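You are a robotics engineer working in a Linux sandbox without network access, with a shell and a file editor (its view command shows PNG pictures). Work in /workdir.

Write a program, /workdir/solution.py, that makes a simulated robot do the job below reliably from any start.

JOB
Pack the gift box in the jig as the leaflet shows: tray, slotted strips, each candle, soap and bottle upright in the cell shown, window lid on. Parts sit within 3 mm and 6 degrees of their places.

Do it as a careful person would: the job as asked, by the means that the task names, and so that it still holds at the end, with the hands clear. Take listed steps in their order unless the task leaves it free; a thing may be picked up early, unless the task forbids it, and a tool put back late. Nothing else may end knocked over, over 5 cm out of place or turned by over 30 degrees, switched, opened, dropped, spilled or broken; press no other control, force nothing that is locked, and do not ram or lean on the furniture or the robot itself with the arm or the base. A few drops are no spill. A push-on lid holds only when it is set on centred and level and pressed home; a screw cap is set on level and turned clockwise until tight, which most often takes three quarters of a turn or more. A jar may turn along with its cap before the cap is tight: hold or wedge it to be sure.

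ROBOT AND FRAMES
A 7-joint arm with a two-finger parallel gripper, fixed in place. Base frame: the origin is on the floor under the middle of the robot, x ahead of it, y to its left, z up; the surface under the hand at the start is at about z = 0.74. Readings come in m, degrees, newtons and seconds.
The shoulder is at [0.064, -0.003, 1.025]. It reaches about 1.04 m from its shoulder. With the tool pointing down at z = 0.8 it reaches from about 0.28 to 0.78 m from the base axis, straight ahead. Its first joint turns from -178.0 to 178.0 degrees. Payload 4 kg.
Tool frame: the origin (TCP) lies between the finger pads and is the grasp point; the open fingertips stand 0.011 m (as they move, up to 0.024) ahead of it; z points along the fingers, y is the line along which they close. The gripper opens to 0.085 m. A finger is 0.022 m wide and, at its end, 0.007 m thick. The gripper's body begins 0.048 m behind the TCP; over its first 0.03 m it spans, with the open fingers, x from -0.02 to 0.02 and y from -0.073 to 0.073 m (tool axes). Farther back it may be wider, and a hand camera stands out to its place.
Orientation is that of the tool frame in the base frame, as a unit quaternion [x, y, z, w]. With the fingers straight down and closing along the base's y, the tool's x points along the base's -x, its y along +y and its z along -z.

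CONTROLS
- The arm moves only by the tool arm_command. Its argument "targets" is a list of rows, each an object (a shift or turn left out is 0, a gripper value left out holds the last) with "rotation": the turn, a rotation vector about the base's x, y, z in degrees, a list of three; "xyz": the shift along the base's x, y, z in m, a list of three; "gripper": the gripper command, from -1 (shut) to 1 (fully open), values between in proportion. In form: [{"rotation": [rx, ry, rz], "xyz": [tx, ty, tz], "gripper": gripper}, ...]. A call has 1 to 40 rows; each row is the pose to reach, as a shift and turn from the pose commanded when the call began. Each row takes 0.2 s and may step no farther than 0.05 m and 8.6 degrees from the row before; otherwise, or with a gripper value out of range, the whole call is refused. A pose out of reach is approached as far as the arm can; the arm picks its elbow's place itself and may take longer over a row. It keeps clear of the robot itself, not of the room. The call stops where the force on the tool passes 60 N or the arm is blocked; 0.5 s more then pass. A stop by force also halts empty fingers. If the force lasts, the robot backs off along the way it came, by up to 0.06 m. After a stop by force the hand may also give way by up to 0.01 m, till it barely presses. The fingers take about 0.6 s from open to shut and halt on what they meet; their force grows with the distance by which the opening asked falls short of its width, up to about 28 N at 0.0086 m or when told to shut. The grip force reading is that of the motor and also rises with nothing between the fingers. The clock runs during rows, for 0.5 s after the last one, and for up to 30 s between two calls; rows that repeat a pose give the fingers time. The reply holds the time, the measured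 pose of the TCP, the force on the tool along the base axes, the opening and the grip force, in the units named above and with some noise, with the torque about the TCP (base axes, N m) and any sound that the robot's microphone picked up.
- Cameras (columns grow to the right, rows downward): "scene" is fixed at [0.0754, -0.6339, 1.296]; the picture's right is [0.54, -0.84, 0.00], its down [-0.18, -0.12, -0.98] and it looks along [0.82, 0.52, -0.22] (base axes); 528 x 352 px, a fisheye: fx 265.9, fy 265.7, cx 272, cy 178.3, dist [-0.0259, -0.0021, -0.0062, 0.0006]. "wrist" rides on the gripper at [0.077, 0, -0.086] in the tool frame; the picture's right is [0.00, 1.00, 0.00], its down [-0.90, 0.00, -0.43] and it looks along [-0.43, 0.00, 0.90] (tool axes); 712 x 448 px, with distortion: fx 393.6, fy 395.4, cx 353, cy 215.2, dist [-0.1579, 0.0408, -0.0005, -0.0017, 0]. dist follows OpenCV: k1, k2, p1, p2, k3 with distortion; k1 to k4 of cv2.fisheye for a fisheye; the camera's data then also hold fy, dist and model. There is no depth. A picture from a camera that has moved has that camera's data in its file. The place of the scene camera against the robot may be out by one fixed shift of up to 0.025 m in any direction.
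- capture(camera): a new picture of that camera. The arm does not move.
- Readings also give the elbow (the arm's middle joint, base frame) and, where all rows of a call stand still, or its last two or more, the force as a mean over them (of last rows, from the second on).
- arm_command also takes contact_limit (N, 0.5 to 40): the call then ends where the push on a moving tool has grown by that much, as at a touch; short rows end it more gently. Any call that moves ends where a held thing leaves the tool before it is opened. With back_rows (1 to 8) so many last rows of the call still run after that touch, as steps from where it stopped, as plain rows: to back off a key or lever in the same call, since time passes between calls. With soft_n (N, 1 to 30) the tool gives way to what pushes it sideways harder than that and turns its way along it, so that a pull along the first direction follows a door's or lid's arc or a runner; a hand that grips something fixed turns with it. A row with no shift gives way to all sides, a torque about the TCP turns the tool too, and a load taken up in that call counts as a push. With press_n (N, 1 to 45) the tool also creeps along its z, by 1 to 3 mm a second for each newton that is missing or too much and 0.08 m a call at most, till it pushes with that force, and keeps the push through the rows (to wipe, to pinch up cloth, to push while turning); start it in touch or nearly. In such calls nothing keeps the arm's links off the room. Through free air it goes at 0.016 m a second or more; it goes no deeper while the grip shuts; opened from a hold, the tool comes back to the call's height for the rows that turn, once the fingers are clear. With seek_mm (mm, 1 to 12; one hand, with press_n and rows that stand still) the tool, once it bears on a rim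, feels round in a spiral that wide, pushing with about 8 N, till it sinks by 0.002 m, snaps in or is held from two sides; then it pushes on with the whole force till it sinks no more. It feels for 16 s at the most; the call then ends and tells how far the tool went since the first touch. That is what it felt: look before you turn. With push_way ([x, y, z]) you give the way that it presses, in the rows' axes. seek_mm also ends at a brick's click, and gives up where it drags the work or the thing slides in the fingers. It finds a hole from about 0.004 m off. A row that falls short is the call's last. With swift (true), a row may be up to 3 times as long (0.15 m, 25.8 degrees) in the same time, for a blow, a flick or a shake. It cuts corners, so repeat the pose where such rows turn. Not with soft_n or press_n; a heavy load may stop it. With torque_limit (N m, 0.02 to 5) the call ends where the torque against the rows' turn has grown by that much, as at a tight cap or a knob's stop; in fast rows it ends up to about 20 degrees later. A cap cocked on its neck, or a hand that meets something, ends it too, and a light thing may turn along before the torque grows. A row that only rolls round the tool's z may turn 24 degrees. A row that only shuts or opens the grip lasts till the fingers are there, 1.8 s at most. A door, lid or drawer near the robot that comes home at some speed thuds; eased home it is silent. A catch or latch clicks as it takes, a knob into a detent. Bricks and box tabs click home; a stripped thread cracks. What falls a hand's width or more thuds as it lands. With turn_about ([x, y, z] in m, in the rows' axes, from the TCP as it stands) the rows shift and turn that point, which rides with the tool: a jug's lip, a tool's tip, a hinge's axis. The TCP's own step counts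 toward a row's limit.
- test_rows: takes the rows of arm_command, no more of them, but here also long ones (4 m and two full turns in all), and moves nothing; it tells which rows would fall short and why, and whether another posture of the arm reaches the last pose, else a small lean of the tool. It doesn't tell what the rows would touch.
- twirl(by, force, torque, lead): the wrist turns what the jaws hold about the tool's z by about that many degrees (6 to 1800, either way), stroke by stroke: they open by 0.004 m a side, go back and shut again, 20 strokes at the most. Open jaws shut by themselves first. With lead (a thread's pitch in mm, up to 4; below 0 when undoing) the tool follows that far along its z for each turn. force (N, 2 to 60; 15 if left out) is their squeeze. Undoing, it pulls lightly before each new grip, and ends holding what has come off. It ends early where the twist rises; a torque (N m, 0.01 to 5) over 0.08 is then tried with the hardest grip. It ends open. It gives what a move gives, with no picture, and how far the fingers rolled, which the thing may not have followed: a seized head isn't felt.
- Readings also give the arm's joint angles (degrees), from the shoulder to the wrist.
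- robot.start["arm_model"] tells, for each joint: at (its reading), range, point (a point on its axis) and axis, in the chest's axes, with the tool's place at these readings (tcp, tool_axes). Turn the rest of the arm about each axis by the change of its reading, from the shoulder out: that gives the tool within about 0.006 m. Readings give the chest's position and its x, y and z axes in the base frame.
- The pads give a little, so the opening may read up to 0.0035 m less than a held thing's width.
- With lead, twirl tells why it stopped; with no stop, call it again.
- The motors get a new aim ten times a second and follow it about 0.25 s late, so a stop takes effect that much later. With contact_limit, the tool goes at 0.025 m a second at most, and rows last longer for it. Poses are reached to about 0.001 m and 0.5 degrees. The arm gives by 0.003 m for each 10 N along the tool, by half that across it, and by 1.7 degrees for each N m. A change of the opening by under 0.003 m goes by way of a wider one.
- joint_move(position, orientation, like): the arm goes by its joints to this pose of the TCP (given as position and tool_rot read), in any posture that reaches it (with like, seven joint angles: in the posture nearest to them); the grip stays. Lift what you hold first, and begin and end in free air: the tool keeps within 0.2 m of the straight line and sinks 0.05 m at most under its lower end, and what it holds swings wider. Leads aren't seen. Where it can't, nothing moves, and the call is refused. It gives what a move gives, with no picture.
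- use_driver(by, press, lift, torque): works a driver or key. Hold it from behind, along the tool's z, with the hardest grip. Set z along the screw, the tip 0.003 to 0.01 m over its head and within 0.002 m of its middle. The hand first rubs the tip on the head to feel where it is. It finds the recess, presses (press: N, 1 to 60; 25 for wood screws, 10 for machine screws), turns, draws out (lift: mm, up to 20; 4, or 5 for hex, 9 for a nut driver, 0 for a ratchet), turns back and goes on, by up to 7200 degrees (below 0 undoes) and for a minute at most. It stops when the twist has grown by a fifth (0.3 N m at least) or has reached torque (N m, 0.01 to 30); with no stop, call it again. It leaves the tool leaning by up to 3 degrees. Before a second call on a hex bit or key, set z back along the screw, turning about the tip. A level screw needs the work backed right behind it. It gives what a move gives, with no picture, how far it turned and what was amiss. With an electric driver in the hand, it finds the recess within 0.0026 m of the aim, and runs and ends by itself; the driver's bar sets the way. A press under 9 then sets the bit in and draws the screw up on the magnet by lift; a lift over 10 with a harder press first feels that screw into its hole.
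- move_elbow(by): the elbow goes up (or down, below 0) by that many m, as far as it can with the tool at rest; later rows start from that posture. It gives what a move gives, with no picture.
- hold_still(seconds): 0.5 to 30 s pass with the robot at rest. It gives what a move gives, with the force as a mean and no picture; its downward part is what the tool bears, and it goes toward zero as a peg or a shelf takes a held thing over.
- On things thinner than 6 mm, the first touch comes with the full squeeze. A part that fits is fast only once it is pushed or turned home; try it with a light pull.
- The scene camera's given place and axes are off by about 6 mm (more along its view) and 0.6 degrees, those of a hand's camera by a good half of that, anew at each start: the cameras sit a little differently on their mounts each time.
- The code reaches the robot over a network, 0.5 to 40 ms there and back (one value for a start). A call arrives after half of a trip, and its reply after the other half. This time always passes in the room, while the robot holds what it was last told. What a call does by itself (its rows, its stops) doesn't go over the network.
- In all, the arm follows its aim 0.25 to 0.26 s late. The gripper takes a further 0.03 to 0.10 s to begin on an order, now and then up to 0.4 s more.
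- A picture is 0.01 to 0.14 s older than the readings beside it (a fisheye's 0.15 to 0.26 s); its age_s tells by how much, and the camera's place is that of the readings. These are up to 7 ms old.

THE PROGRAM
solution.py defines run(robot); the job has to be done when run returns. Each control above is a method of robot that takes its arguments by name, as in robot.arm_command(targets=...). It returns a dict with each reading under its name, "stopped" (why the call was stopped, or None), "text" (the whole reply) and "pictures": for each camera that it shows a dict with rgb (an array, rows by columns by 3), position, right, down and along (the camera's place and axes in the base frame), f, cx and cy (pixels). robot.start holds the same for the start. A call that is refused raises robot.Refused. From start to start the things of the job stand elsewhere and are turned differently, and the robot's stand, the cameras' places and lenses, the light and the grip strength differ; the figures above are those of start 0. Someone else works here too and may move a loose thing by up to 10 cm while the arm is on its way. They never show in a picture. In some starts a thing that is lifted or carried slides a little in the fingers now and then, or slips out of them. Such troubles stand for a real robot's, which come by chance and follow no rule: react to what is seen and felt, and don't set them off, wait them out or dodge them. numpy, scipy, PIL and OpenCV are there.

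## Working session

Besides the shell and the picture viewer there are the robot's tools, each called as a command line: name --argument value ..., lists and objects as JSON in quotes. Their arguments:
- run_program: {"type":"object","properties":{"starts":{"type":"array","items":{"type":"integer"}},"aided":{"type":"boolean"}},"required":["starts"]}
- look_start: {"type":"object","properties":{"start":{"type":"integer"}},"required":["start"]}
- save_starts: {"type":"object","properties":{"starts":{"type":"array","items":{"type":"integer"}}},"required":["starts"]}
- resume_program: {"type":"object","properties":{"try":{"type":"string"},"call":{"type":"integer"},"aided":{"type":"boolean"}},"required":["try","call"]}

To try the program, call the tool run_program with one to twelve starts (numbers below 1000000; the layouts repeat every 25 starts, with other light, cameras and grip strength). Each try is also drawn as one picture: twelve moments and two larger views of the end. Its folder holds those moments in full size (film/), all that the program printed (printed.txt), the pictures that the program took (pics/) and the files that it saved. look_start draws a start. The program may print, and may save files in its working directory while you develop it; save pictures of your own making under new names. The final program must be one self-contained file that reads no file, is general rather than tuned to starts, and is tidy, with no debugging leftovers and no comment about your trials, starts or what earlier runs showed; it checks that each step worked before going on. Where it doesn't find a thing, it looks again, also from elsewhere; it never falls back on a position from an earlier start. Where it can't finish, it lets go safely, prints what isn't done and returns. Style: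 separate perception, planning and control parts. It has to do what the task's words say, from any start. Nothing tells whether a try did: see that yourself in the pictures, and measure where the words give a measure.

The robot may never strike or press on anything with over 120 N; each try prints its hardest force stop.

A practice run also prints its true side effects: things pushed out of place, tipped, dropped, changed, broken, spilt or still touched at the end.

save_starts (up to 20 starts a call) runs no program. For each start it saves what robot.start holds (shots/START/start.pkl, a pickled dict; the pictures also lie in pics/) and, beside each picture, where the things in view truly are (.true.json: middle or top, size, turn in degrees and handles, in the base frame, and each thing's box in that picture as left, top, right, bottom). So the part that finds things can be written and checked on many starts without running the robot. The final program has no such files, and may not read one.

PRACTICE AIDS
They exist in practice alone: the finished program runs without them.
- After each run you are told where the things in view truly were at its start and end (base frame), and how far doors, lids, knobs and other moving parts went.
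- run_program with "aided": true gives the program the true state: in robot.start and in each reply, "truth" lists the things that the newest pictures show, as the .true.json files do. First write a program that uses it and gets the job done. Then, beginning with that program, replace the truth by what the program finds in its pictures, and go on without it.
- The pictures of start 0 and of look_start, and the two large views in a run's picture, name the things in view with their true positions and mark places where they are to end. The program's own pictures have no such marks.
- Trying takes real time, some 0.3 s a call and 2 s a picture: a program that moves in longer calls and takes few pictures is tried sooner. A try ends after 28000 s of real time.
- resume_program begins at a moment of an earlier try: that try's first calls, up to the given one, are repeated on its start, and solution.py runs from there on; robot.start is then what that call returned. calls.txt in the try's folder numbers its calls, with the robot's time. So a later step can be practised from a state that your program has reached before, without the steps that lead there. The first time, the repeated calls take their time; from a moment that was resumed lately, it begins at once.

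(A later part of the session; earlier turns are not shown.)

```bash
cd /workdir && cat src/00_head.py && cat src/50_job.py | head -450
```

```text
"""Pack a gift box: tray into the jig, slotted strips, twelve goods as the leaflet shows, lid on.

The file has four parts:
  perception  finds the things in the wrist camera's pictures and reads the leaflet,
  planning    chooses grasps and viewpoints that the arm reaches without touching anything,
  control     moves the arm and the gripper,
  the job     strings these together, checks every step and repeats what did not work.
Lengths are in metres, angles in degrees, forces in newtons, and a pose is a 4 x 4 matrix in the base frame.
"""
from collections import Counter, namedtuple
from contextlib import suppress
from copy import copy
from dataclasses import dataclass, field
from functools import lru_cache, partial
from itertools import permutations, product

import cv2
import numpy as np
from scipy.spatial.transform import Rotation

MM = 0.001
X, Y, Z = np.eye(3)

# Every part has its origin in the middle of its underside and its x along its length;
# the jig has it on top of its board. Pairs are half a length and half a width.
TABLE_HEIGHT = 0.74
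MAT_THICKNESS = 6 * MM
PAD_CORNERS, PAD_THICKNESS = np.array([(-135.0, -89.0), (135.0, 281.0)]) * MM, 12 * MM
JIG_HALF, JIG_THICKNESS, JIG_BEVEL = np.array([140.0, 110.0]) * MM, 14 * MM, 1.5 * MM
BLOCK_OUTER, BLOCK_HEIGHT = np.array([130.4, 100.8]) * MM, 11.8 * MM
BLOCK_HALF_LENGTH, BLOCK_WIDTH, BLOCK_SPREAD = 25 * MM, 15 * MM, 70 * MM
TRAY_HALF, TRAY_STEP = np.array([113.5, 84.0]) * MM, 20 * MM
RIM_OUTER, RIM_INNER = np.array([110.0, 80.5]) * MM, np.array([104.5, 78.0]) * MM
TRAY_HEIGHT, TRAY_FLOOR, TRAY_WEIGHT = 40 * MM, 4 * MM, 0.5
STRIP_LENGTH = {"long": 214 * MM, "short": 155 * MM}
STRIP_THICKNESS, STRIP_HEIGHT = 3 * MM, 36 * MM
STRIP_PITCH, STRIP_FOOT = 33 * MM, 4 * MM
CELL, SLOT_WIDTH = 53 * MM, 4 * MM
SLOTS = {"long": ((-CELL, 0, CELL), 19 * MM, 35 * MM), "short": ((-CELL / 2, CELL / 2), 1 * MM, 17 * MM)}
GOOD_RADIUS = 19 * MM
GOOD_HEIGHT = {"candle": 52 * MM, "soap": 54 * MM, "bottle": 60 * MM}
CAP_RADIUS, CAP_FACE_RADIUS, CAP_FOOT, BOTTLE_SHOULDER = 11 * MM, 10.35 * MM, 43 * MM, 32 * MM
BOTTLE_LABEL, SOAP_BAND, SOAP_RADIUS = (6.5 * MM, 29 * MM), (16 * MM, 35 * MM), 18.75 * MM
LID_HALF, LID_HEIGHT, LID_FRAME = np.array([114.5, 85.0]) * MM, 51 * MM, 12.2 * MM
RIBBON_HALF, BOW_HALF, BOW_HEIGHT = 6 * MM, np.array([41.0, 9.0]) * MM, 18 * MM
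HEIGHT = {"tray": TRAY_HEIGHT, "long": STRIP_HEIGHT, "short": STRIP_HEIGHT, "lid": LID_HEIGHT, **GOOD_HEIGHT}
LEAFLET_LEAN, LEAFLET_SIZE = 30.0, np.array([0.41, 0.31])
PLAN_HALF, PLAN_CENTRE = np.array([41.0, 32.2]) * MM, np.array([310.0, 45.0]) * MM


class Trouble(Exception):
    """A step did not work."""


class Misfit(Trouble):
    """A strip has caught on its way in."""


class OutOfReach(Trouble):
    """The arm cannot get to where it should."""


@dataclass(eq=False)
class Part:
    """A thing to be packed. Once it is, `seat` is its pose in the tray.

    It is `lost` while its pose is only a guess, and `fresh` when that pose needs no second look.
    `snags` are the places at which the fingers have failed to take it.
    """
    kind: str
    pose: np.ndarray
    seat: np.ndarray = None
    lost: bool = False
    fresh: bool = False
    snags: list = field(default_factory=list)

    @property
    def name(self):
        return f"{self.kind} strip" if self.kind in STRIP_LENGTH else self.kind

    @property
    def middle(self):
        return place(self.pose, Z * HEIGHT[self.kind] / 2)

    @property
    def top(self):
        return place(self.pose, Z * HEIGHT[self.kind])


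# ======================================================================================
# Geometry
# ======================================================================================

def turn(vector):
    """Rotation matrix of a rotation vector in degrees."""
    return cv2.Rodrigues(np.radians(np.asarray(vector, float)))[0]


def turn_vector(matrix):
    return Rotation.from_matrix(matrix).as_rotvec(degrees=True)


def frame(position=(0, 0, 0), axes=np.eye(3)):
    pose = np.eye(4)
    pose[:3, :3], pose[:3, 3] = axes, position
    return pose


def flat(position, yaw=0.0):
    return frame(position, turn(Z * yaw))


def place(pose, points):
    """Points given in a pose's own frame, in the outer frame."""
    return np.asarray(points, float) @ pose[:3, :3].T + pose[:3, 3]


def local(pose, points):
    """Points given in the outer frame, in a pose's own frame."""
    return (np.asarray(points, float) - pose[:3, 3]) @ pose[:3, :3]


def inverse(pose):
    return frame(local(pose, (0, 0, 0)), pose[:3, :3].T)


def shifted(pose, shift):
    return frame(pose[:3, 3] + shift, pose[:3, :3])


def swung(pose, point, vector):
    """A pose turned by a rotation vector about a point of the outer frame."""
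    return frame(point, turn(vector)) @ shifted(pose, -np.asarray(point))


def norm(vectors):
    return np.linalg.norm(vectors, axis=-1)


def unit(vectors):
    return vectors / np.maximum(norm(vectors), 1e-12)[..., None]


def wrap(angle, period=360):
    return (angle + period / 2) % period - period / 2


def bearing(vector):
    return np.degrees(np.arctan2(vector[1], vector[0]))


def angle_between(a, b):
    return np.degrees(np.arccos(np.clip(unit(a) @ unit(b), -1, 1)))


def tilt(pose):
    return angle_between(pose[:3, 2], Z)


def level(pose, height=None):
    """A pose turned upright, and brought to a height if one is given."""
    return flat((*pose[:2, 3], pose[2, 3] if height is None else height), bearing(pose[:3, 0]))


def pointing(position, axis, side=X):
    """A pose with its z along `axis` and its x as near to `side` as may be."""
    z = unit(np.asarray(axis, float))
    y = unit(np.cross(z, side if abs(z @ side) < 0.99 else Z))
    return frame(position, np.column_stack([np.cross(y, z), y, z]))


def apart(a, b):
    """Distance and angle between two poses."""
    return norm(a[:3, 3] - b[:3, 3]), norm(turn_vector(a[:3, :3].T @ b[:3, :3]))


def blend(a, b, share):
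    swing = turn_vector(b[:3, :3] @ a[:3, :3].T)
    return frame(a[:3, 3] + share * (b[:3, 3] - a[:3, 3]), turn(share * swing) @ a[:3, :3])


def upturn(kind):
    """What turns a part upside down in its own place."""
    return frame(Z * HEIGHT[kind], turn(X * 180))


def fingertip(opening):
    """How far the fingertips stand ahead of the TCP; they move on an arc."""
    return np.sqrt(0.0575 ** 2 - (opening / 2 - 0.0057) ** 2) - 0.033


# ======================================================================================
# The job: looking round
# ======================================================================================

BENCH_VIEWS = [(0.04, -0.07), (0.14, 0.12), (0.38, 0.10), (0.36, -0.07)]
SEARCH_SPOTS = list(product((-0.42, -0.2, 0.02, 0.24, 0.46), (-0.13, 0.09)))
ROUND_VIEWS = [{"spin": 80, "pitch": 12}, {"spin": 0, "pitch": -30}, {"spin": -80, "pitch": 12}]


class Explorer:
    """Moves about without touching anything, and keeps what is known about the bench."""

    def __init__(self, robot):
        self.hand = Hand(robot)
        self.bench = self.jig = self.pad = self.plan = self.layout = self.tray = self.tray_home = self.lid = None
        self.strips, self.goods = [], []
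        self.held = self.in_hand = None

    def parts(self, but=None):
        return [part for part in [self.tray, self.lid] + self.strips + self.goods if part not in (None, but, self.held)]

    def fixtures(self):
        return furniture(self.bench, self.jig, self.pad, self.plan)

    def obstacles(self, but=None):
        return self.fixtures() + [solid for part in self.parts(but) if not part.lost for solid in solids(part)]

    def travel(self, goal, opening=None):
        points = hand_skin(max(opening or 0, self.hand.opening))
        if self.held:
            points = np.concatenate([points, place(self.in_hand, part_skin(self.held.kind))])
        self.hand.travel(route(self.hand.pose, goal, points, self.obstacles()), opening)

    def view(self, target, distance, **way):
        self.travel(viewpoint(target, distance, self.obstacles(), **way), None if self.held else WIDE_OPEN)
        return self.hand.look()

    def view_bench(self, x, y, distance, **way):
        return self.view(place(self.bench, (x, y, 0)), distance, **way)

    def view_round(self, target, distance):
        """Pictures of a place from up to three sides, beginning with the nearest."""
        pictures = []
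        for way in ROUND_VIEWS[::1 if polar(self.hand.aim)[3] > 0 else -1]:
            try:
                pictures.append(self.view(target, distance, **way))
            except OutOfReach:
                continue
        return pictures

    def locate_jig(self):
        """Find the jig, and calibrate the camera on it from afar and from close by."""
        for azimuth in (30, 0, 60, 15, 45):
            self.hand.swing_to(from_polar((azimuth, 0.58, 1.15, 0, -25, 0)))
            pictures = [self.hand.look()]
            self.bench = find_jig(pictures)
            if self.bench is None:
                continue
            pictures += self.view_round(self.bench[:3, 3], 0.36)
            pictures += self.view_round(place(self.bench, (-0.07, -0.045, 0)), 0.20)
            fit = calibrate_on_jig(self.bench, pictures)
            if fit.support > 0.5:
                self.bench = self.jig = fit.pose
                return
        raise Trouble("the jig was not found")

    def read_leaflet(self):
        for x, distance, spin in ((0.11, 0.29, -80), (0.06, 0.30, -50), (0.16, 0.27, -100), (0.1, 0.36, 0)):
            pictures = [self.view(place(self.bench, (x, 0.23, 0.025)), distance, spin=spin, pitch=-15, lean=30)]
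            self.plan = find_plan(pictures, self.bench)
            self.layout = None if self.plan is None else read_plan(pictures, self.plan)
            if self.layout:
                return
        raise Trouble("the leaflet could not be read")

    def locate_rack_and_lid(self):
        for shift in (0.0, 0.05, -0.05):
            pictures = [self.view_bench(-0.33, y + shift, distance) for y, distance in ((0.17, 0.45), (-0.06, 0.33))]
            rack, lid = find_rack(pictures, self.bench), find_lid(pictures, place(self.bench, (-0.33, 0.15, 0)), 0.25)
            if rack and lid:
                self.strips, self.lid = [Part(kind, pose) for kind, pose in zip(RACK, rack)], Part("lid", lid.pose)
                self.pad = level(rack[2], TABLE_HEIGHT + PAD_THICKNESS)
                return
        raise Trouble("the strips or the lid were not found")

    def locate_tray_and_goods(self):
        pictures = []
        for shift in (0.0, 0.06, -0.06):
            pictures += [self.view_bench(x + shift, y - shift / 2, 0.44) for x, y in BENCH_VIEWS]
            tray = find_tray(pictures, place(self.bench, (0.3, 0.1, 0)), 0.3)
            self.goods = find_goods(pictures, place(self.bench, (0.18, -0.02, 0)), 0.45)
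            if tray and len(self.goods) >= len(self.layout):
                break
        if not tray:
            raise Trouble("the tray was not found")
        self.tray, self.tray_home = Part("tray", tray.pose), tray.pose

    def spot(self, part):
        """Look for a part from where the hand is. Returns whether it is still about where it was."""
        fresh, part.fresh = part.fresh, False
        before, pose = part.pose, None if fresh and tilt(part.pose) > 10 else refit(part, [self.hand.look()])
        if pose is None:
            part.lost = not fresh
            return fresh
        part.pose = nearest_likeness(Part(part.kind, pose), before)
        shift, swing = apart(part.pose, before)
        return shift < 12 * MM and swing < 15

    def seek(self, part):
        """Look for a lost part, first about where it was and then all over the bench, and confirm it from close by."""
        known = [other for other in self.parts(part) if not other.lost] + [Part("jig", self.jig)]
        last = np.array([*part.middle[:2], TABLE_HEIGHT + 0.03])
        spots = sorted((place(self.bench, (x, y, 0.015)) for x, y in SEARCH_SPOTS), key=lambda spot: norm(spot - last))
        for centre in [last] + spots:
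            for distance in (0.39, 0.28):
                pictures = self.view_round(centre, distance)
                pose = find_part(part, pictures, centre, known, self.fixtures()) if len(pictures) > 1 else None
                if pose is None:
                    break
                centre = Part(part.kind, pose).middle
            else:
                part.pose, part.lost, part.fresh = pose, False, True
                return
        raise Trouble(f"the {part.name} was not found")

    def measure_jig(self):
        """The jig is loose. Find it again, and return the picture of it."""
        picture = self.view(self.jig[:3, 3], 0.28, spin=polar(self.hand.aim)[3])
        pose = refit_jig(self.jig, [picture])
        if pose is None:
            pose = find_jig(self.view_round(self.jig[:3, 3], 0.45))
            if pose is None:
                raise Trouble("the jig was not seen")
            self.jig = pose
            picture = self.view(self.jig[:3, 3], 0.28)
            pose = refit_jig(self.jig, [picture])
        self.jig = self.jig if pose is None else pose
        return picture

    def in_jig(self, pose):
        return norm(local(self.jig, pose[:3, 3])[:2]) < 4.5 * MM and pose[2, 3] < self.jig[2, 3] + 6 * MM and tilt(pose) < 2

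    def measure_tray(self):
        """Measure the jig and the tray in it, and return the picture of them."""
        picture = self.measure_jig()
        pose = refit(Part("tray", self.jig), [picture])
        if pose is None or not self.in_jig(pose):
            self.tray.lost, self.tray.seat = True, None
            raise Trouble("the tray does not sit in the jig")
        self.move_tray(level(pose, self.jig[2, 3]))
        return picture

    def track_tray(self, picture):
        """Correct the tray's pose from a picture taken close above it. Returns whether it was seen."""
        covers = [good for good in self.goods if good.seat is not None and good is not self.held]
        if self.held in self.goods:
            covers.append(Part(self.held.kind, picture.tool @ self.in_hand))
        pose = refit_rim(self.tray.pose, [picture], [strip for strip in self.strips if strip.seat is not None], covers)
        if pose is not None:
            self.move_tray(pose)
        return pose is not None

    def move_tray(self, pose):
        self.tray.pose = pose
        for part in self.parts():
            if part.seat is not None:
                part.pose = pose @ part.seat


# ======================================================================================
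# The job: taking things and putting them down
# ======================================================================================

DIP, DIP_GAP = 10 * MM, {"long": 8 * MM, "short": 6 * MM}
GROOVE_TAPS, ROCKING = np.array([4, 0, -1, 1, -2, 2, 0, -3, 3, -1, 1, -4, 4]) * MM, 1.6 * MM
CIRCLE = np.array([turn(Z * angle) @ X for angle in range(0, 360, 45)])


class Handler(Explorer):
    """Takes parts, carries them and fits them in."""

    def __init__(self, robot):
        super().__init__(robot)
        self.grip = None

    def holding(self):
        return self.hand.squeezing and 0.55 * self.grip.width < self.hand.opening < self.grip.approach - 3 * MM

    def carrying(self, pose):
        """The pose of the tool that brings the held part to a pose."""
        return pose @ inverse(self.in_hand)

    def places_for(self, part):
        if part is self.tray:
            return [self.tray_home]
        return free_places(part.kind, resting_places(part.kind, self.pad, self.tray.pose, self.lid.pose), self.obstacles(but=part))

    def fetch(self, part, goal, aside=False):
        """Take a part so that it can go to its goal; if need be, or if asked, put it `aside` first."""
        for _ in range(6):
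            if part.lost:
                self.seek(part)
            obstacles = self.obstacles(but=part) + part.snags
            choice = Choice() if aside else choose_grip(part, goal, obstacles, self.hand.aim)
            detour = choice.grip is None
            if detour:
                choice = choose_detour(part, goal, self.places_for(part), obstacles, self.hand.aim)
            if choice.grip is None or len(part.snags) > 2:
                self.shove(part)
                raise Trouble(f"the {part.name} could not be grasped where it was")
            part.pose = choice.pose
            self.travel(hovering(part.pose @ choice.grip.lift @ choice.grip.tool), choice.grip.approach)
            if self.spot(part):
                self.take(part, choice.grip)
                if detour:
                    self.put_down([choice.goal])
                if aside or not detour:
                    return
        raise Trouble(f"the {part.name} could not be taken")

    def take(self, part, grip):
        """From above a part, close the fingers on it."""
        hand, tool = self.hand, part.pose @ grip.lift @ grip.tool
        tips = [(0, side * (grip.approach / 2 + 3 * MM), fingertip(grip.approach)) for side in (-1, 1)]
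        part.snags += [Solid(tool @ frame(tip), box((6 * MM, 6 * MM), -6 * MM, 6 * MM)) for tip in tips]
        hand.go(backed(tool, RUN_IN), grip.approach)
        if hand.feel(backed(tool, -grip.deeper), 4.0) > grip.deeper + 5 * MM:
            part.lost = part.seat is None
            raise Trouble(f"the fingers met something on their way to the {part.name}")
        if hand.touched and grip.deeper:
            hand.go(backed(hand.pose, 2.5 * MM), grip.width + 6 * MM)
            hand.feel(backed(hand.aim, -7 * MM), 3.0, step=3.5 * MM)
        if hand.touched:
            hand.go(backed(hand.pose, fingertip(grip.width) - fingertip(hand.opening) + 0.3 * MM))
        else:
            hand.settle(backed(tool, -grip.deeper), 2.0 * MM)
        slip = local(tool, hand.pose[:3, 3]) * (1, 0, 1)
        hand.grip(0.0)
        self.held, self.in_hand, self.grip = part, shifted(inverse(grip.tool), -slip), grip
        if not self.holding():
            raise Trouble(f"the fingers missed the {part.name}")
        part.snags = []

    def shove(self, part):
        """Push a part out of a place where it cannot be grasped; a flat strip is dragged under the fingertips."""
        hand, part.lost, part.snags = self.hand, True, []
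        tool, stroke = choose_shove(part, self.obstacles(but=part), hand.aim, self.bench[:3, 3])
        self.travel(raised(tool, HOVER), 0.0)
        hand.go(raised(tool, 0.025))
        hand.feel(raised(tool, -4 * MM), 2.5)
        if lies_flat(part):
            hand.press([shifted(hand.aim, stroke * share) for share in np.linspace(0, 1, 9)], -Z, 4.0)
            hand.go(raised(hand.aim, 0.01))
        else:
            hand.go(raised(hand.pose, 0.8 * MM))
            hand.feel(shifted(hand.aim, stroke), 4.0)
            hand.go(shifted(hand.aim, -unit(stroke) * 3 * MM))

    def ease_out(self):
        """If the held strip is in the tray, rock it on its way out, and make sure that the light tray stays behind."""
        hand, strip, pose = self.hand, self.held, self.hand.pose @ self.in_hand
        body = local(self.tray.pose, place(pose, part_skin(strip.kind)))
        depth = TRAY_HEIGHT - body[outside(*body.T[:2], RIM_OUTER) < 0, 2].min(initial=1.0)
        if depth < 5 * MM:
            return
        along = level(pose)[:3, 0]
        hand.move([shifted(hand.aim, Z * rise + along * ROCKING * np.sin(rise / MM)) for rise in np.arange(0, depth + 6 * MM, MM)])
        hand.go(raised(hand.aim, 0.03))
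        if hand.load() > TRAY_WEIGHT * 0.7 and not self.track_tray(hand.look()):
            hand.feel(raised(hand.aim, -depth - 0.04), 3.0)
            self.release()
            strip.lost, self.tray.lost, self.tray.seat = True, True, None
            raise Trouble(f"the tray came up with the {strip.name}")

    def bring(self, goals, dip=0.0):
        """Bring the held part over the easiest of some goals. Returns the likeness of that goal which it is to take."""
        if self.held in self.strips:
            self.ease_out()
        options = [easiest(Part(self.held.kind, goal), inverse(self.in_hand), self.grip.width, self.grip.release, self.obstacles(),
                           self.hand.aim, strict=False, dip=dip) for goal in goals]
        _, goal = min(options, key=lambda option: option[0], default=(np.inf, None))
        if goal is None:
            raise Trouble(f"the hand cannot bring the {self.held.name} to its place")
        self.travel(self.carrying(raised(goal, HOVER)))
        if not self.holding():
            raise Trouble(f"the {self.held.name} has slipped out of the fingers")
        return goal

    def carry(self, goal):
        """Bring the held part over its goal and see how it sits in the fingers. Returns that goal and the picture."""
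        kind, hand = self.held.kind, self.hand
        goal, picture = self.bring([goal], DIP_ANGLE.get(kind, 0.0)), hand.look()
        self.in_hand = inverse(hand.pose) @ refit_held(Part(kind, hand.pose @ self.in_hand), picture)
        return goal, picture

    def carry_to_tray(self, seat):
        """Bring the held part over a seat in the tray, which may have moved. Returns its goal."""
        goal, picture = self.carry(self.tray.pose @ seat)
        place_in_tray = inverse(self.tray.pose) @ goal
        if not self.track_tray(picture):
            self.measure_tray()
            goal, picture = self.carry(self.tray.pose @ seat)
            place_in_tray = inverse(self.tray.pose) @ goal
            self.track_tray(picture)
        return self.tray.pose @ place_in_tray

    def release(self):
        self.hand.grip(self.grip.release)
        self.held.pose, self.held = self.hand.pose @ self.in_hand, None
        self.hand.go(raised(self.hand.aim, HOVER))

    def square_strip(self, places):
        """Press the held strip onto a support, so that it sits squarely in the fingers."""
        hand, tool = self.hand, self.carrying(self.bring(places))
        hand.go(raised(tool, 0.035))
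        hand.feel(raised(tool, -0.012), 10.0, soft_n=1.0)
        excess = hand.pose[2, 3] - tool[2, 3]
        hand.settle(raised(tool, excess + 0.5 * MM), 1.2 * MM)
        self.in_hand = inverse(hand.pose) @ raised(hand.pose @ self.in_hand, -excess)

    def put_down(self, places):
        """Put the held part down for a while."""
        hand, part = self.hand, self.held
        part.seat = None
        if part.kind in STRIP_LENGTH:
            self.square_strip(places)
        else:
            tool = self.carrying(self.bring(places))
            hand.go(raised(tool, 0.035))
            hand.feel(raised(tool, -0.015), 3.0, step=7 * MM)
        self.release()
        part.lost, part.fresh = part in (self.tray, self.lid), lies_flat(part)

    def set_down(self, goal):
        """From just above it, stand the held part exactly at its goal."""
        hand, tool = self.hand, self.carrying(goal)
        if hand.feel(raised(tool, 4 * MM), 3.0, step=10 * MM) > 12 * MM:
            raise Trouble(f"the {self.held.name} met something on its way down")
        if hand.touched:
            tool = raised(tool, hand.pose[2, 3] - tool[2, 3])
        for _ in range(3):
            hand.settle(raised(tool, 3.5 * MM), 1.2 * MM)
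            hand.feel(raised(tool, -6 * MM), 2.0, step=5 * MM)
            if norm(hand.pose[:2, 3] - tool[:2, 3]) < 1.2 * MM:
                break

    def nudge(self, part, goal):
        """Shift a part by a few millimetres."""
        choice = choose_grip(part, goal, self.obstacles(but=part) + part.snags, self.hand.aim)
        if choice.grip is None:
            return
        goal, part.pose = goal @ inverse(nearest_likeness(part, goal)) @ choice.pose, choice.pose
        self.travel(hovering(part.pose @ choice.grip.tool), choice.grip.approach)
        self.take(part, choice.grip)
        self.set_down(goal)
        self.release()

    def lower_onto(self, goal, entry, force):
        """Lower the held tray or lid into a close fit that begins `entry` above its goal, and press it home.

        Where a side catches, the torque tells which one, and the part is slid off that edge.
        """
        hand, tool = self.hand, self.carrying(goal)
        half, sense = (LID_HALF, 1) if self.held is self.lid else (TRAY_HALF, -1)
        hand.go(raised(tool, entry + 5 * MM))
        hand.settle(raised(tool, entry + 5 * MM), 0.8 * MM)
        if hand.feel(raised(tool, entry - 8 * MM), 2.0, step=6 * MM) > 16 * MM:
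            raise Trouble(f"something lies under the {self.held.name}")
        for _ in range(7):
            if hand.pose[2, 3] > tool[2, 3] + entry - 6 * MM:
                hand.press([hand.aim] * 4, -Z, 3.5)
            if hand.pose[2, 3] < tool[2, 3] + entry - 6 * MM:
                hand.feel(raised(hand.aim, tool[2, 3] - 8 * MM - hand.aim[2, 3]), force, step=6 * MM, soft_n=1.0)
                if hand.pose[2, 3] < tool[2, 3] + 4 * MM:
                    return
                break
            share = local(goal, hand.bearing_point(goal[2, 3] + entry))[:2] / half
            step = goal[:3, :2] @ (sense * np.sign(share) * (np.abs(share) > 0.75 * np.abs(share).max())) * 0.6 * MM
            if norm((hand.pose[:3, 3] + 3 * step - tool[:3, 3])[:2]) > 6 * MM:
                break
            hand.press([shifted(hand.aim, k * step) for k in (1, 2, 3, 3)], -Z, 2.0)
        raise Trouble(f"the {self.held.name} does not go in")

    def slot_in(self, goal):
        """Dip one end of the held strip, keep it against the wall, lower the other end and push both home."""
        hand, kind, along, across = self.hand, self.held.kind, goal[:3, 0], goal[:3, 1]
        end, angle = X * STRIP_LENGTH[kind] / 2, DIP_ANGLE[kind]
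        on_rim = shifted(goal, Z * (TRAY_HEIGHT - TRAY_FLOOR) - along * DIP_GAP[kind])
        tipped = swung(on_rim, place(on_rim, end), across * angle)
        above, dipped = (self.carrying(tipped @ frame(Z * height)) for height in (4 * MM, -DIP))
        hand.go(above)
        hand.settle(above)
        if hand.feel(dipped, 3.0, step=7 * MM) > 3 * MM:
            raise Misfit("the strip's first end missed its place")
        self.meet_wall(along, across)
        against, rim = hand.aim, place(hand.aim @ self.in_hand, end + Z * DIP)
        hand.press([swung(against, rim, -across * angle * share) for share in np.linspace(0.1, 1.45, 10).clip(0, 1)], along, 1.6)
        if abs(hand.moment @ across) > 0.35:
            hand.go(shifted(against, -along * 4 * MM))
            raise Misfit("the strip's second end missed its place")
        hand.go(shifted(hand.aim, -along * 2.0 * MM))
        self.push_home(self.carrying(goal)[2, 3])

    def meet_wall(self, along, across):
        """Push the held strip's dipped end against the wall. A long one taps along it until it sinks into its groove."""
        hand, start, depths = self.hand, self.hand.aim, []
        for side in GROOVE_TAPS if self.held.kind == "long" else [0]:
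            if side or depths:
                back = shifted(hand.aim, -along * 5 * MM) if depths else start
                aside = shifted(back, across * (side - (back[:3, 3] - start[:3, 3]) @ across))
                hand.move([back, aside])
            hand.press([hand.aim] * (14 if depths else 24), along, 1.6)
            depths.append((hand.pose[:3, 3] - start[:3, 3]) @ along)
            if depths[-1] > DIP_GAP[self.held.kind] + 12 * MM:
                break
            if self.held.kind == "short" or depths[-1] > min(depths) + 2.3 * MM:
                return
        hand.go(shifted(hand.aim, -along * 5 * MM))
        raise Misfit("the strip's first end did not find its place on the wall")

    def push_home(self, height):
        """Push the held strip down, giving way sideways; where it catches on a slot's mouth, rub it round."""
        hand = self.hand
        for radius in (1.3 * MM, 2.2 * MM, 3 * MM, None):
            hand.feel(raised(hand.aim, height - hand.aim[2, 3] - 6 * MM), 10.0, soft_n=1.0)
            if not self.holding():
                raise Trouble("the strip slipped")
            if hand.pose[2, 3] < height + 5 * MM:
                return
            if radius:
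                caught = hand.pose
                for part in np.split(CIRCLE * radius, 4):
                    hand.press([frame((*(caught[:3, 3] + offset)[:2], hand.aim[2, 3]), caught[:3, :3]) for offset in part], -Z, 3.0)
                    if hand.pose[2, 3] < caught[2, 3] - 3 * MM:
                        break
        raise Misfit("the strip did not go down")

    def back_off(self):
        """After a mishap, get the hand back into free air."""
        hand, part = self.hand, self.held
        hand.relax()
        if part and not self.holding():
            now = hand.pose @ self.in_hand
            part.pose = blend(now, part.pose, min(0.5, 0.12 / max(apart(now, part.pose)[0], MM)))
            part.lost, part.seat, self.held = True, None, None
            if hand.opening > 1.5 * MM:
                hand.grip(self.grip.approach)
        if self.held in self.strips:
            self.ease_out()
        if hand.pose[2, 3] < CRUISE_HEIGHT + 0.04:
```

```bash
cd /workdir && sed -n 450,670p src/50_job.py; cat src/40_control.py; cat fault.py; cat tr.sh
```

```text
        if hand.pose[2, 3] < CRUISE_HEIGHT + 0.04:
            hand.feel(backed(hand.aim, 0.04), 15.0, step=10 * MM, soft_n=1.0)
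            hand.aim = hand.pose

    def let_go(self):
        """Before giving up, set down whatever the hand holds, if need be right where it is."""
        self.back_off()
        if not self.held:
            return
        try:
            self.put_down(self.places_for(self.held))
        except Trouble:
            if self.held:
                self.hand.feel(raised(self.hand.aim, TABLE_HEIGHT - self.hand.aim[2, 3]), 3.0, step=10 * MM)
                self.release()


# ======================================================================================
# The job: the steps of the leaflet
# ======================================================================================

STRIP_SEATS = ([("long", frame((0, y * CELL, TRAY_FLOOR))) for y in (0.5, -0.5)]
               + [("short", flat((x * CELL, 0, TRAY_FLOOR), 90)) for x in (-1, 0, 1)])
CELL_SEATS = {cell: frame(cell_centre(*cell) + Z * TRAY_FLOOR) for cell in product(range(3), range(4))}
LID_SEAT = frame(Z * TRAY_STEP)
SETBACKS = 10


def misplacement(pose, goal, half=(0.0, 0.0)):
    """How far the worst corner of a part lies beside its place."""
    corners = np.array(list(product((-half[0], half[0]), (-half[1], half[1]), [0.0])))
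    return norm((place(pose, corners) - place(goal, corners))[:, :2]).max()


def occupant(parts, seat):
    return next((part for part in parts if part and part.seat is not None and np.allclose(part.seat, seat)), None)


class Packer(Handler):
    """Each step checks its result, and is taken up again whenever that result does not hold."""

    def __init__(self, robot):
        super().__init__(robot)
        self.centred = self.checked = False

    def pending(self):
        """The name and the action of each step that is still to do, in their order."""
        steps = [("finding the jig", self.jig is not None, self.locate_jig),
                 ("reading the leaflet", self.layout, self.read_leaflet),
                 ("finding the strips and the lid", self.lid, self.locate_rack_and_lid),
                 ("finding the tray and the goods", self.tray, self.locate_tray_and_goods),
                 ("putting the tray into the jig", occupant([self.tray], frame()), self.pack_tray)]
        steps += [(f"setting in strip {index + 1}", occupant(self.strips, seat), partial(self.pack_strip, kind, seat))
                  for index, (kind, seat) in enumerate(STRIP_SEATS)]
        steps += [("centring the tray", self.centred, self.centre_tray)]
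        steps += [(f"filling row {cell[0] + 1}, column {cell[1] + 1}", occupant(self.goods, seat), partial(self.pack_good, cell))
                  for cell, seat in CELL_SEATS.items()]
        steps += [("checking the goods", self.checked, self.check_goods),
                  ("putting the lid on", occupant([self.lid], LID_SEAT), self.pack_lid)]
        return [(name, action) for name, done, action in steps if not done]

    def recover(self):
        """After a mishap: empty the hand, find what has gone astray, and clear the jig."""
        self.back_off()
        self.checked = False
        if self.held:
            self.put_down(self.places_for(self.held))
        if self.tray is None:
            return
        for part in self.parts():
            if part.lost and part in self.goods and sum(good.kind == part.kind for good in self.goods) > 4:
                self.goods.remove(part)
            elif part.lost:
                self.seek(part)
        if self.tray.seat is None:
            self.centred = False
            self.tray.seat = frame() if self.in_jig(self.tray.pose) else None
        for part, seat in ((self.lid, LID_SEAT), (self.tray, frame())):
            if part.seat is None and clearance(place(part.pose, part_skin(part.kind)), [room_above(self.jig)], 1.0) < 0:
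                self.fetch(part, self.jig @ seat, aside=True)
        if self.tray.seat is not None:
            self.measure_tray()
            if all(good.seat is None for good in self.goods):
                self.press_strips()

    def pack_tray(self):
        self.measure_jig()
        self.fetch(self.tray, self.jig)
        self.lower_onto(self.carry(self.jig)[0], BLOCK_HEIGHT, 5.0)
        self.release()
        self.measure_tray()
        self.tray.seat = frame()

    def pack_strip(self, kind, seat):
        strip = next(strip for strip in reversed(self.strips) if strip.kind == kind and strip.seat is None)
        self.fetch(strip, self.tray.pose @ seat)
        for tries_left in (2, 1, 0):
            try:
                self.slot_in(self.carry_to_tray(seat))
                break
            except Misfit:
                if not (tries_left and self.holding()):
                    raise
                self.back_off()
                self.square_strip([pose for pose in self.places_for(strip) if tilt(pose) < 45])
        strip.seat = seat
        self.release()

    def press_strips(self):
        """Press on the outer crossings, where one strip may have lifted another, and feel that they are down."""
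        for long_seat, short_seat in ((STRIP_SEATS[a][1], STRIP_SEATS[b][1]) for a, b in ((0, 2), (1, 2), (1, 4), (0, 4))):
            under, over = occupant(self.strips, long_seat), occupant(self.strips, short_seat)
            above = place(self.tray.pose, (short_seat[0, 3], long_seat[1, 3], TRAY_HEIGHT + MM))
            tool = poke(above, range(0, 360, 45), self.obstacles(), self.hand.aim) if under else None
            if tool is None:
                continue
            self.travel(raised(tool, 0.035), 0.0)
            self.hand.feel(raised(tool, -8 * MM), 10.0, step=8 * MM)
            if self.hand.pose[2, 3] > tool[2, 3] + 2 * MM:
                strip = over or under
                strip.lost, strip.seat = True, None
                raise Trouble(f"the {strip.name} stands proud")

    def centre_tray(self):
        """The tray has some play between the jig's blocks."""
        self.press_strips()
        for nudges_left in (2, 1, 0):
            self.measure_tray()
            if not nudges_left or misplacement(self.tray.pose, self.jig, TRAY_HALF - CELL / 2) < 1.5 * MM:
                break
            self.nudge(self.tray, self.jig)
        self.centred = True

    def choose_good(self, kind, goal):
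        """A good that is lost or lies on the tray goes first, and otherwise the handiest."""
        def cost(good):
            if good.lost or outside(*local(self.tray.pose, good.middle)[:2], JIG_HALF) < 0:
                return -1
            return choose_grip(good, goal, self.obstacles(but=good), self.hand.aim).cost

        if not any(good.kind == kind and good.seat is None for good in self.goods):
            self.goods.append(Part(kind, self.bench @ frame(X * 0.3), lost=True))
        return min((good for good in self.goods if good.kind == kind and good.seat is None), key=cost)

    def pack_good(self, cell):
        seat = CELL_SEATS[cell]
        good = self.choose_good(self.layout[cell], self.tray.pose @ seat)
        self.fetch(good, self.tray.pose @ seat)
        goal = self.carry_to_tray(seat)
        if self.hand.feel(self.carrying(raised(goal, TRAY_HEIGHT + 6 * MM)), 3.0, step=10 * MM) > 5 * MM:
            raise Trouble(f"something lies in the {good.name}'s way")
        self.set_down(goal)
        good.seat = seat
        self.release()
        self.centre_good(good, self.hand.look())

    def measure_good(self, good, picture):
        """Correct the pose of a packed good from a picture. Returns whether it was seen standing in its cell."""
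        self.track_tray(picture)
        pose = refit_in_cell(Part(good.kind, self.tray.pose @ good.seat), [picture])
        good.pose = good.pose if pose is None else pose
        return pose is not None

    def centre_good(self, good, picture):
        """Measure a packed good against its cell, and shift it until it stands in the middle."""
        for nudges_left in (3, 2, 1, 0):
            if not (self.measure_good(good, picture) or self.measure_good(good, self.view(good.top, 0.2, spin=60, pitch=0))):
                good.lost, good.seat = True, None
                raise Trouble(f"the {good.name} does not stand in its cell")
            goal = self.tray.pose @ good.seat
            if not nudges_left or misplacement(good.pose, goal) < 1.7 * MM:
                return
            self.nudge(good, goal)
            picture = self.hand.look()

    def check_goods(self):
        picture = self.measure_tray()
        doubtful = []
        for seat in CELL_SEATS.values():
            good, goal = occupant(self.goods, seat), self.tray.pose @ seat
            pose = refit_in_cell(Part(good.kind, goal), [picture])
            if pose is None or misplacement(pose, goal) > 2.3 * MM:
                doubtful.append(good)
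        for good in doubtful:
            self.centre_good(good, self.view(good.top, 0.18, pitch=0))
        self.checked = True

    def pack_lid(self):
        self.fetch(self.lid, self.tray.pose @ LID_SEAT)
        goal, _ = self.carry(self.tray.pose @ LID_SEAT)
        self.lower_onto(goal, TRAY_HEIGHT - TRAY_STEP, 11.0)
        self.release()
        pose = refit_seated_lid(goal, [self.view(self.lid.top, 0.28, spin=polar(self.hand.aim)[3])])
        if pose is None or misplacement(pose, goal) > 4 * MM:
            self.lid.lost = True
            raise Trouble("the lid does not sit on the tray")
        self.lid.seat = LID_SEAT


def run(robot):
    packer, setbacks, upset = Packer(robot), Counter(), False
    while pending := packer.pending():
        name, action = pending[0]
        try:
            packer.recover() if upset else action()
            upset = False
        except (Trouble, ValueError, IndexError, cv2.error) as trouble:  # an odd picture can upset a fit, too
            setbacks[name], upset = setbacks[name] + 1, True
            print(f"Setback while {name}: {trouble}.")
            if setbacks[name] > SETBACKS:
                with suppress(Trouble):
                    packer.let_go()
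                print(f"Stopped. Not done: {'; '.join(name for name, _ in pending)}.")
                return
    print("The gift box is packed.")
# ======================================================================================
# Control
# ======================================================================================

class Hand:
    """Moves the arm and the gripper, and keeps the latest readings."""

    def __init__(self, robot):
        self.robot, self.camera = robot, Camera()
        self._read(robot.start)
        self.aim, self.squeezing, self.touched = self.pose, False, False
        self.tool_in_camera = inverse(frame(LENS, self.pose[:3, :3].T @ camera_pose(robot.start["pictures"]["wrist"])[:3, :3]))

    def _read(self, reply):
        self.pose = frame(reply["position"], Rotation.from_quat(reply["tool_rot"]).as_matrix())
        self.opening, self.force, self.moment = reply["gripper_width"], np.array(reply["wrist_force"]), np.array(reply["moment"])
        self.joints, self.stopped = np.array(reply["joint angles"]), reply["stopped"]

    def _call(self, control, **arguments):
        try:
            reply = getattr(self.robot, control)(**arguments)
        except self.robot.Refused as refusal:
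            raise Trouble(f"the robot refused: {refusal}") from refusal
        if "position" in reply:
            self._read(reply)
        return reply

    def look(self):
        data = self._call("capture", camera="wrist")["pictures"]["wrist"]
        self.pose = camera_pose(data) @ self.tool_in_camera
        return Picture(data, self.camera, self.pose, self.opening)

    def follow(self, path, opening=None, **options):
        """Pass through poses, one row each. Returns whether the robot got to the end."""
        self.squeezing = self.squeezing if opening is None else opening == 0
        while path:
            rows = []
            for pose in path[:40]:
                swing = turn_vector(pose[:3, :3] @ self.aim[:3, :3].T)
                if norm(swing) > 165:
                    break
                rows.append({"xyz": (pose[:3, 3] - self.aim[:3, 3]).tolist(), "rotation": swing.tolist()})
                if opening is not None:
                    rows[-1]["gripper"] = float(np.clip(2 * opening / WIDE_OPEN - 1, -1, 1))
            self._call("arm_command", targets=rows, **options)
            self.aim, path = self.pose if self.stopped else path[len(rows) - 1], path[len(rows):]
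            if self.stopped or apart(self.pose, self.aim)[0] > 8 * MM:
                return False
        return True

    def move(self, path, opening=None):
        if not self.follow(path, opening):
            raise Trouble(f"a move ended early ({self.stopped})")

    def travel(self, path, opening):
        """In free air the hand is where it was told to be, which rids its aim of what pressing has left in it."""
        self.aim = self.pose
        self.move(path, opening)
        self.aim = self.pose

    def go(self, goal, opening=None):
        self.move(straight(self.aim, goal), opening)

    def settle(self, goal, within=0.9 * MM):
        """The arm wanders a little while it moves; take that out by small steps."""
        for _ in range(4):
            shift, swing = apart(self.pose, goal)
            if shift < within and swing < 0.5:
                break
            self.aim = self.pose
            self.go(blend(self.pose, goal, 0.8))
        self.aim = self.pose

    def feel(self, goal, force, step=5 * MM, **options):
        """Move slowly toward a pose until something pushes back. Returns how much of the way was left."""
        shift, swing = apart(self.aim, goal)
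        way, count = unit(goal[:3, 3] - self.aim[:3, 3]), int(np.ceil(max(shift / step, swing / 1.5, 1)))
        self.touched = not self.follow([blend(self.aim, goal, (k + 1) / count) for k in range(count)], contact_limit=force, **options)
        left = (goal[:3, 3] - self.pose[:3, 3]) @ way
        if left > 3 * MM:
            self.relax()
        return left

    def relax(self):
        """Stop straining toward an aim that was not reached."""
        if apart(self.pose, self.aim)[0] > 2 * MM:
            self.follow(straight(self.aim, self.pose))
        self.aim = self.pose

    def press(self, path, way, force):
        """Follow a path while pushing another way with a steady force."""
        self.follow(path, press_n=force, push_way=list(map(float, way)))
        self.aim = self.pose

    def bearing_point(self, height):
        """Where, at a given height, the thing that the hand presses down is borne."""
        lever = np.cross(self.force, self.moment) / max(self.force @ self.force, 1.0)
        return self.pose[:3, 3] + lever + self.force * (height - self.pose[2, 3] - lever[2]) / max(self.force[2], 1.0)

    def load(self):
        """The weight that hangs on the hand."""
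        return -self._call("hold_still", seconds=3.0)["mean force"][2]

    def grip(self, opening):
        self.follow([self.aim], opening)

    def swing_to(self, tool):
        """Go to a pose by the joints, with the elbow up."""
        self._call("joint_move", position=tool[:3, 3].tolist(), like=posture(tool)[0].tolist(),
                   orientation=Rotation.from_matrix(tool[:3, :3]).as_quat().tolist())
        self.aim = self.pose


# practice only: let go of the held part at a random row of a carry
import random as _rnd
_RATE, _LIMIT = {}, {}
_call1 = Hand._call
def _call2(self, control, **k):
    j = _JOB[0]; st = _stack()
    if control == 'arm_command' and j.held is not None and st.endswith('carry>bring>travel>travel'):
        kind = 'good' if j.held.kind in GOOD_HEIGHT else 'strip' if j.held.kind in STRIP_LENGTH else j.held.kind
        if _rnd.random() < _RATE.get(kind, 0) and _LIMIT.get(kind, 99) > 0:
            _LIMIT[kind] = _LIMIT.get(kind, 99) - 1
            rows = k['targets']; at = _rnd.randrange(min(2, len(rows) - 1), len(rows))
            for r in rows[at:]: r['gripper'] = 2 * (j.grip.width + 0.008) / WIDE_OPEN - 1
            log('DROP', j.held.kind, at, len(rows))
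            k['targets'] = rows[:at + 5]
            _call1(self, control, **k)
            r = _call1(self, control, targets=[{'xyz': [0, 0, 0], 'rotation': [0, 0, 0], 'gripper': -1}])
            self.stopped = 'the held thing left the tool (injected)'
            return r
    return _call1(self, control, **k)
Hand._call = _call2
#!/bin/bash
# troubles of a run
for d in /workdir/runs/$1_start*; do echo "== ${d##*/}: $(grep -h 'TROUBLE\|Error' $d/log.txt | grep -v 'raise ' | sed 's/TROUBLE //; s/pack_//g; s/; the commanded.*one//' | cut -c1-${2:-90} | uniq -c | sed 's/^ *//' | head -${3:-8} | tr '\n' '|')"; done
```

```bash
cd /workdir && ls runs/047_start101 && cat runs/047_start101/printed.txt | head -40 && tail -30 runs/047_start101/log.txt | cut -c1-220
```

```text
calls.txt
film
film.png
log.txt
pics
printed.txt
shots.pkl
solution.py
state_end.pkl
state_s01.pkl
state_s02.pkl
state_s03.pkl
state_s04.pkl
state_s05.pkl
state_s06.pkl
state_s07.pkl
state_s08.pkl
state_s09.pkl
state_s10.pkl
state_s11.pkl
state_s12.pkl
state_s13.pkl
state_s14.pkl
state_s15.pkl
state_s16.pkl
state_s17.pkl
state_s18.pkl
state_s19.pkl
state_s20.pkl
state_s21.pkl
state_s22.pkl
state_s23.pkl
state_s24.pkl
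state_s25.pkl
The gift box is packed.
#413 PIC 77 pack_lid>fetch>seek
#414 t592 pack_lid>fetch>seek>travel>travel n14 e[-1.3 2. 1. ] 0.6 p[-309.8 -61. 205.7] F[-1. -1.4 -0.9] M[0. -0.05 0.02] w85.4 
#415 PIC 78 pack_lid>fetch>seek
    find_part lid [-296.1 -34.7 -2.5] yaw -18.58 lean [0.19 -0.03] moved [-1.7 1.6 -1.6] [0.3 0.2 159.5] 0.09/29 0.15/113 0.06/20 0.10/77 0.86/293 0.89/679
#416 t597 pack_lid>fetch>travel>travel n9 e[1.4 0.4 -0.5] 0.1 p[-297.5 -34.2 150.4] F[1.2 -1.2 0.9] M[0.01 -0.03 -0.02] w45.2 
#417 PIC 79 pack_lid>fetch>spot
    refit lid [-296.2 -35. -2.1] yaw 161.50 lean [0.13 -0.03] moved [-0. 0.3 0.4] [0.1 0. 0.1] 0.80/56 0.94/149
TAKE lid [-296.2 -35. -2.1] yaw 161.50 lean [0.13 -0.03] tilt 0 w18/45 lift0 slant0
#418 t598 pack_lid>fetch>take n3 e[-0.7 -2.3 0.9] 0.1 p[-296.3 -37.6 102.4] F[0.3 -0.1 -0.3] M[0. 0. -0.01] w45.2 
#419 t600 pack_lid>fetch>take>feel n6 e[-2.1 -0.8 -0.7] 0.1 p[-294.5 -36.6 76. ] F[1. -0. -0.4] M[-0.02 0.02 0.04] w45.2 
#420 t600 pack_lid>fetch>take>settle n1 e[0.2 -0.1 0.2] 0.1 p[-296.1 -35.5 75.3] F[-0.6 -0.9 0.1] M[0.03 -0.04 -0.02] w45.2 
#421 t602 pack_lid>fetch>take>grip n1 e[-0. -0.1 -0.1] 0.0 p[-296.1 -35.6 75.4] F[-0. -0.1 0.1] M[-0.03 0.01 0.02] w18.0 
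#422 t605 pack_lid>carry>bring>travel>travel n13 e[0.6 -0.4 -1.6] 0.1 p[-2.2 1.1 173.9] F[-0.2 0.6 -0.2] M[0.01 -0.01 -0.01] w18.0 
#423 PIC 80 pack_lid>carry
    refit_held lid [-2.2 0.3 96.1] yaw -179.96 lean [-0.11 0.09] moved [-0.4 0.1 -0.1] [0. 0. -0.1] 0.86/88 0.86/88 0.82/84
#424 t606 pack_lid>lower_onto n3 e[-1.1 1.2 1.6] 0.2 p[-0.8 2.8 120.8] F[0. 0.3 0.4] M[-0.02 0. 0.02] w18.0 
#425 t607 pack_lid>lower_onto>settle n1 e[0.9 -0.2 -0.8] 0.1 p[-2.6 1.5 122.9] F[-0.9 0.3 0.3] M[0.01 0.01 -0.04] w18.0 
#426 t608 pack_lid>lower_onto>settle n1 e[0.6 0.2 1.1] 0.4 p[-2.6 1.7 121.4] F[0.2 -0.2 0.4] M[-0.03 -0.02 0.01] w18.0 
#427 t608 pack_lid>lower_onto>settle n1 e[-1.3 -0.1 -0.3] 0.1 p[-0.7 1.5 122.5] F[0.1 -0.3 -0.7] M[-0.03 -0.01 0. ] w18.0 
#428 t609 pack_lid>lower_onto>settle n1 e[0.5 -0.2 -0.3] 0.1 p[-2.1 1.3 122.7] F[0.3 -0.4 0.4] M[-0.03 0. -0.03] w18.0 
#429 t610 pack_lid>lower_onto>feel n3 e[-0.6 0.1 1.2] 0.1 p[-1.3 1.6 108.2] F[0.8 0.4 -0.3] M[-0.04 0.03 -0.03] w18.0 
#430 t612 pack_lid>lower_onto>feel n4 e[-0.6 -0.4 -6.1] 0.1 p[-1.3 1.2 95.5] F[-0.1 -1.4 -3.1] M[0.19 -0.26 0.12] w18.0 STOP row 4: touch 
#431 t612 pack_lid>release>grip n1 e[0. 0. 0.1] 0.2 p[-1.3 1.2 95.4] F[-0.3 0. 0. ] M[-0.03 0.02 0.03] w44.6 
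#432 t614 pack_lid>release n4 e[-0.6 -1.3 -0.3] 0.2 p[-0.6 -0.1 170.8] F[-0.4 -0.4 0. ] M[-0.01 -0.01 -0.03] w44.6 
#433 t616 pack_lid>travel>travel n5 e[-0.9 1.1 1.1] 0.2 p[70.6 2.4 239.3] F[-0.4 -0.1 0. ] M[0.01 -0.06 0. ] w84.7 
#434 PIC 81 pack_lid
    refit_seated_lid lid [-1.6 0.7 18.8] yaw -179.97 lean [-0.08 0.02] moved [-0. 0.8 -1.2] [0. -0.1 0. ] 0.70/149
CHECKPOINT s25 434 real 885
PRINT The gift box is packed.
CHECKPOINT end 434 real 885
```

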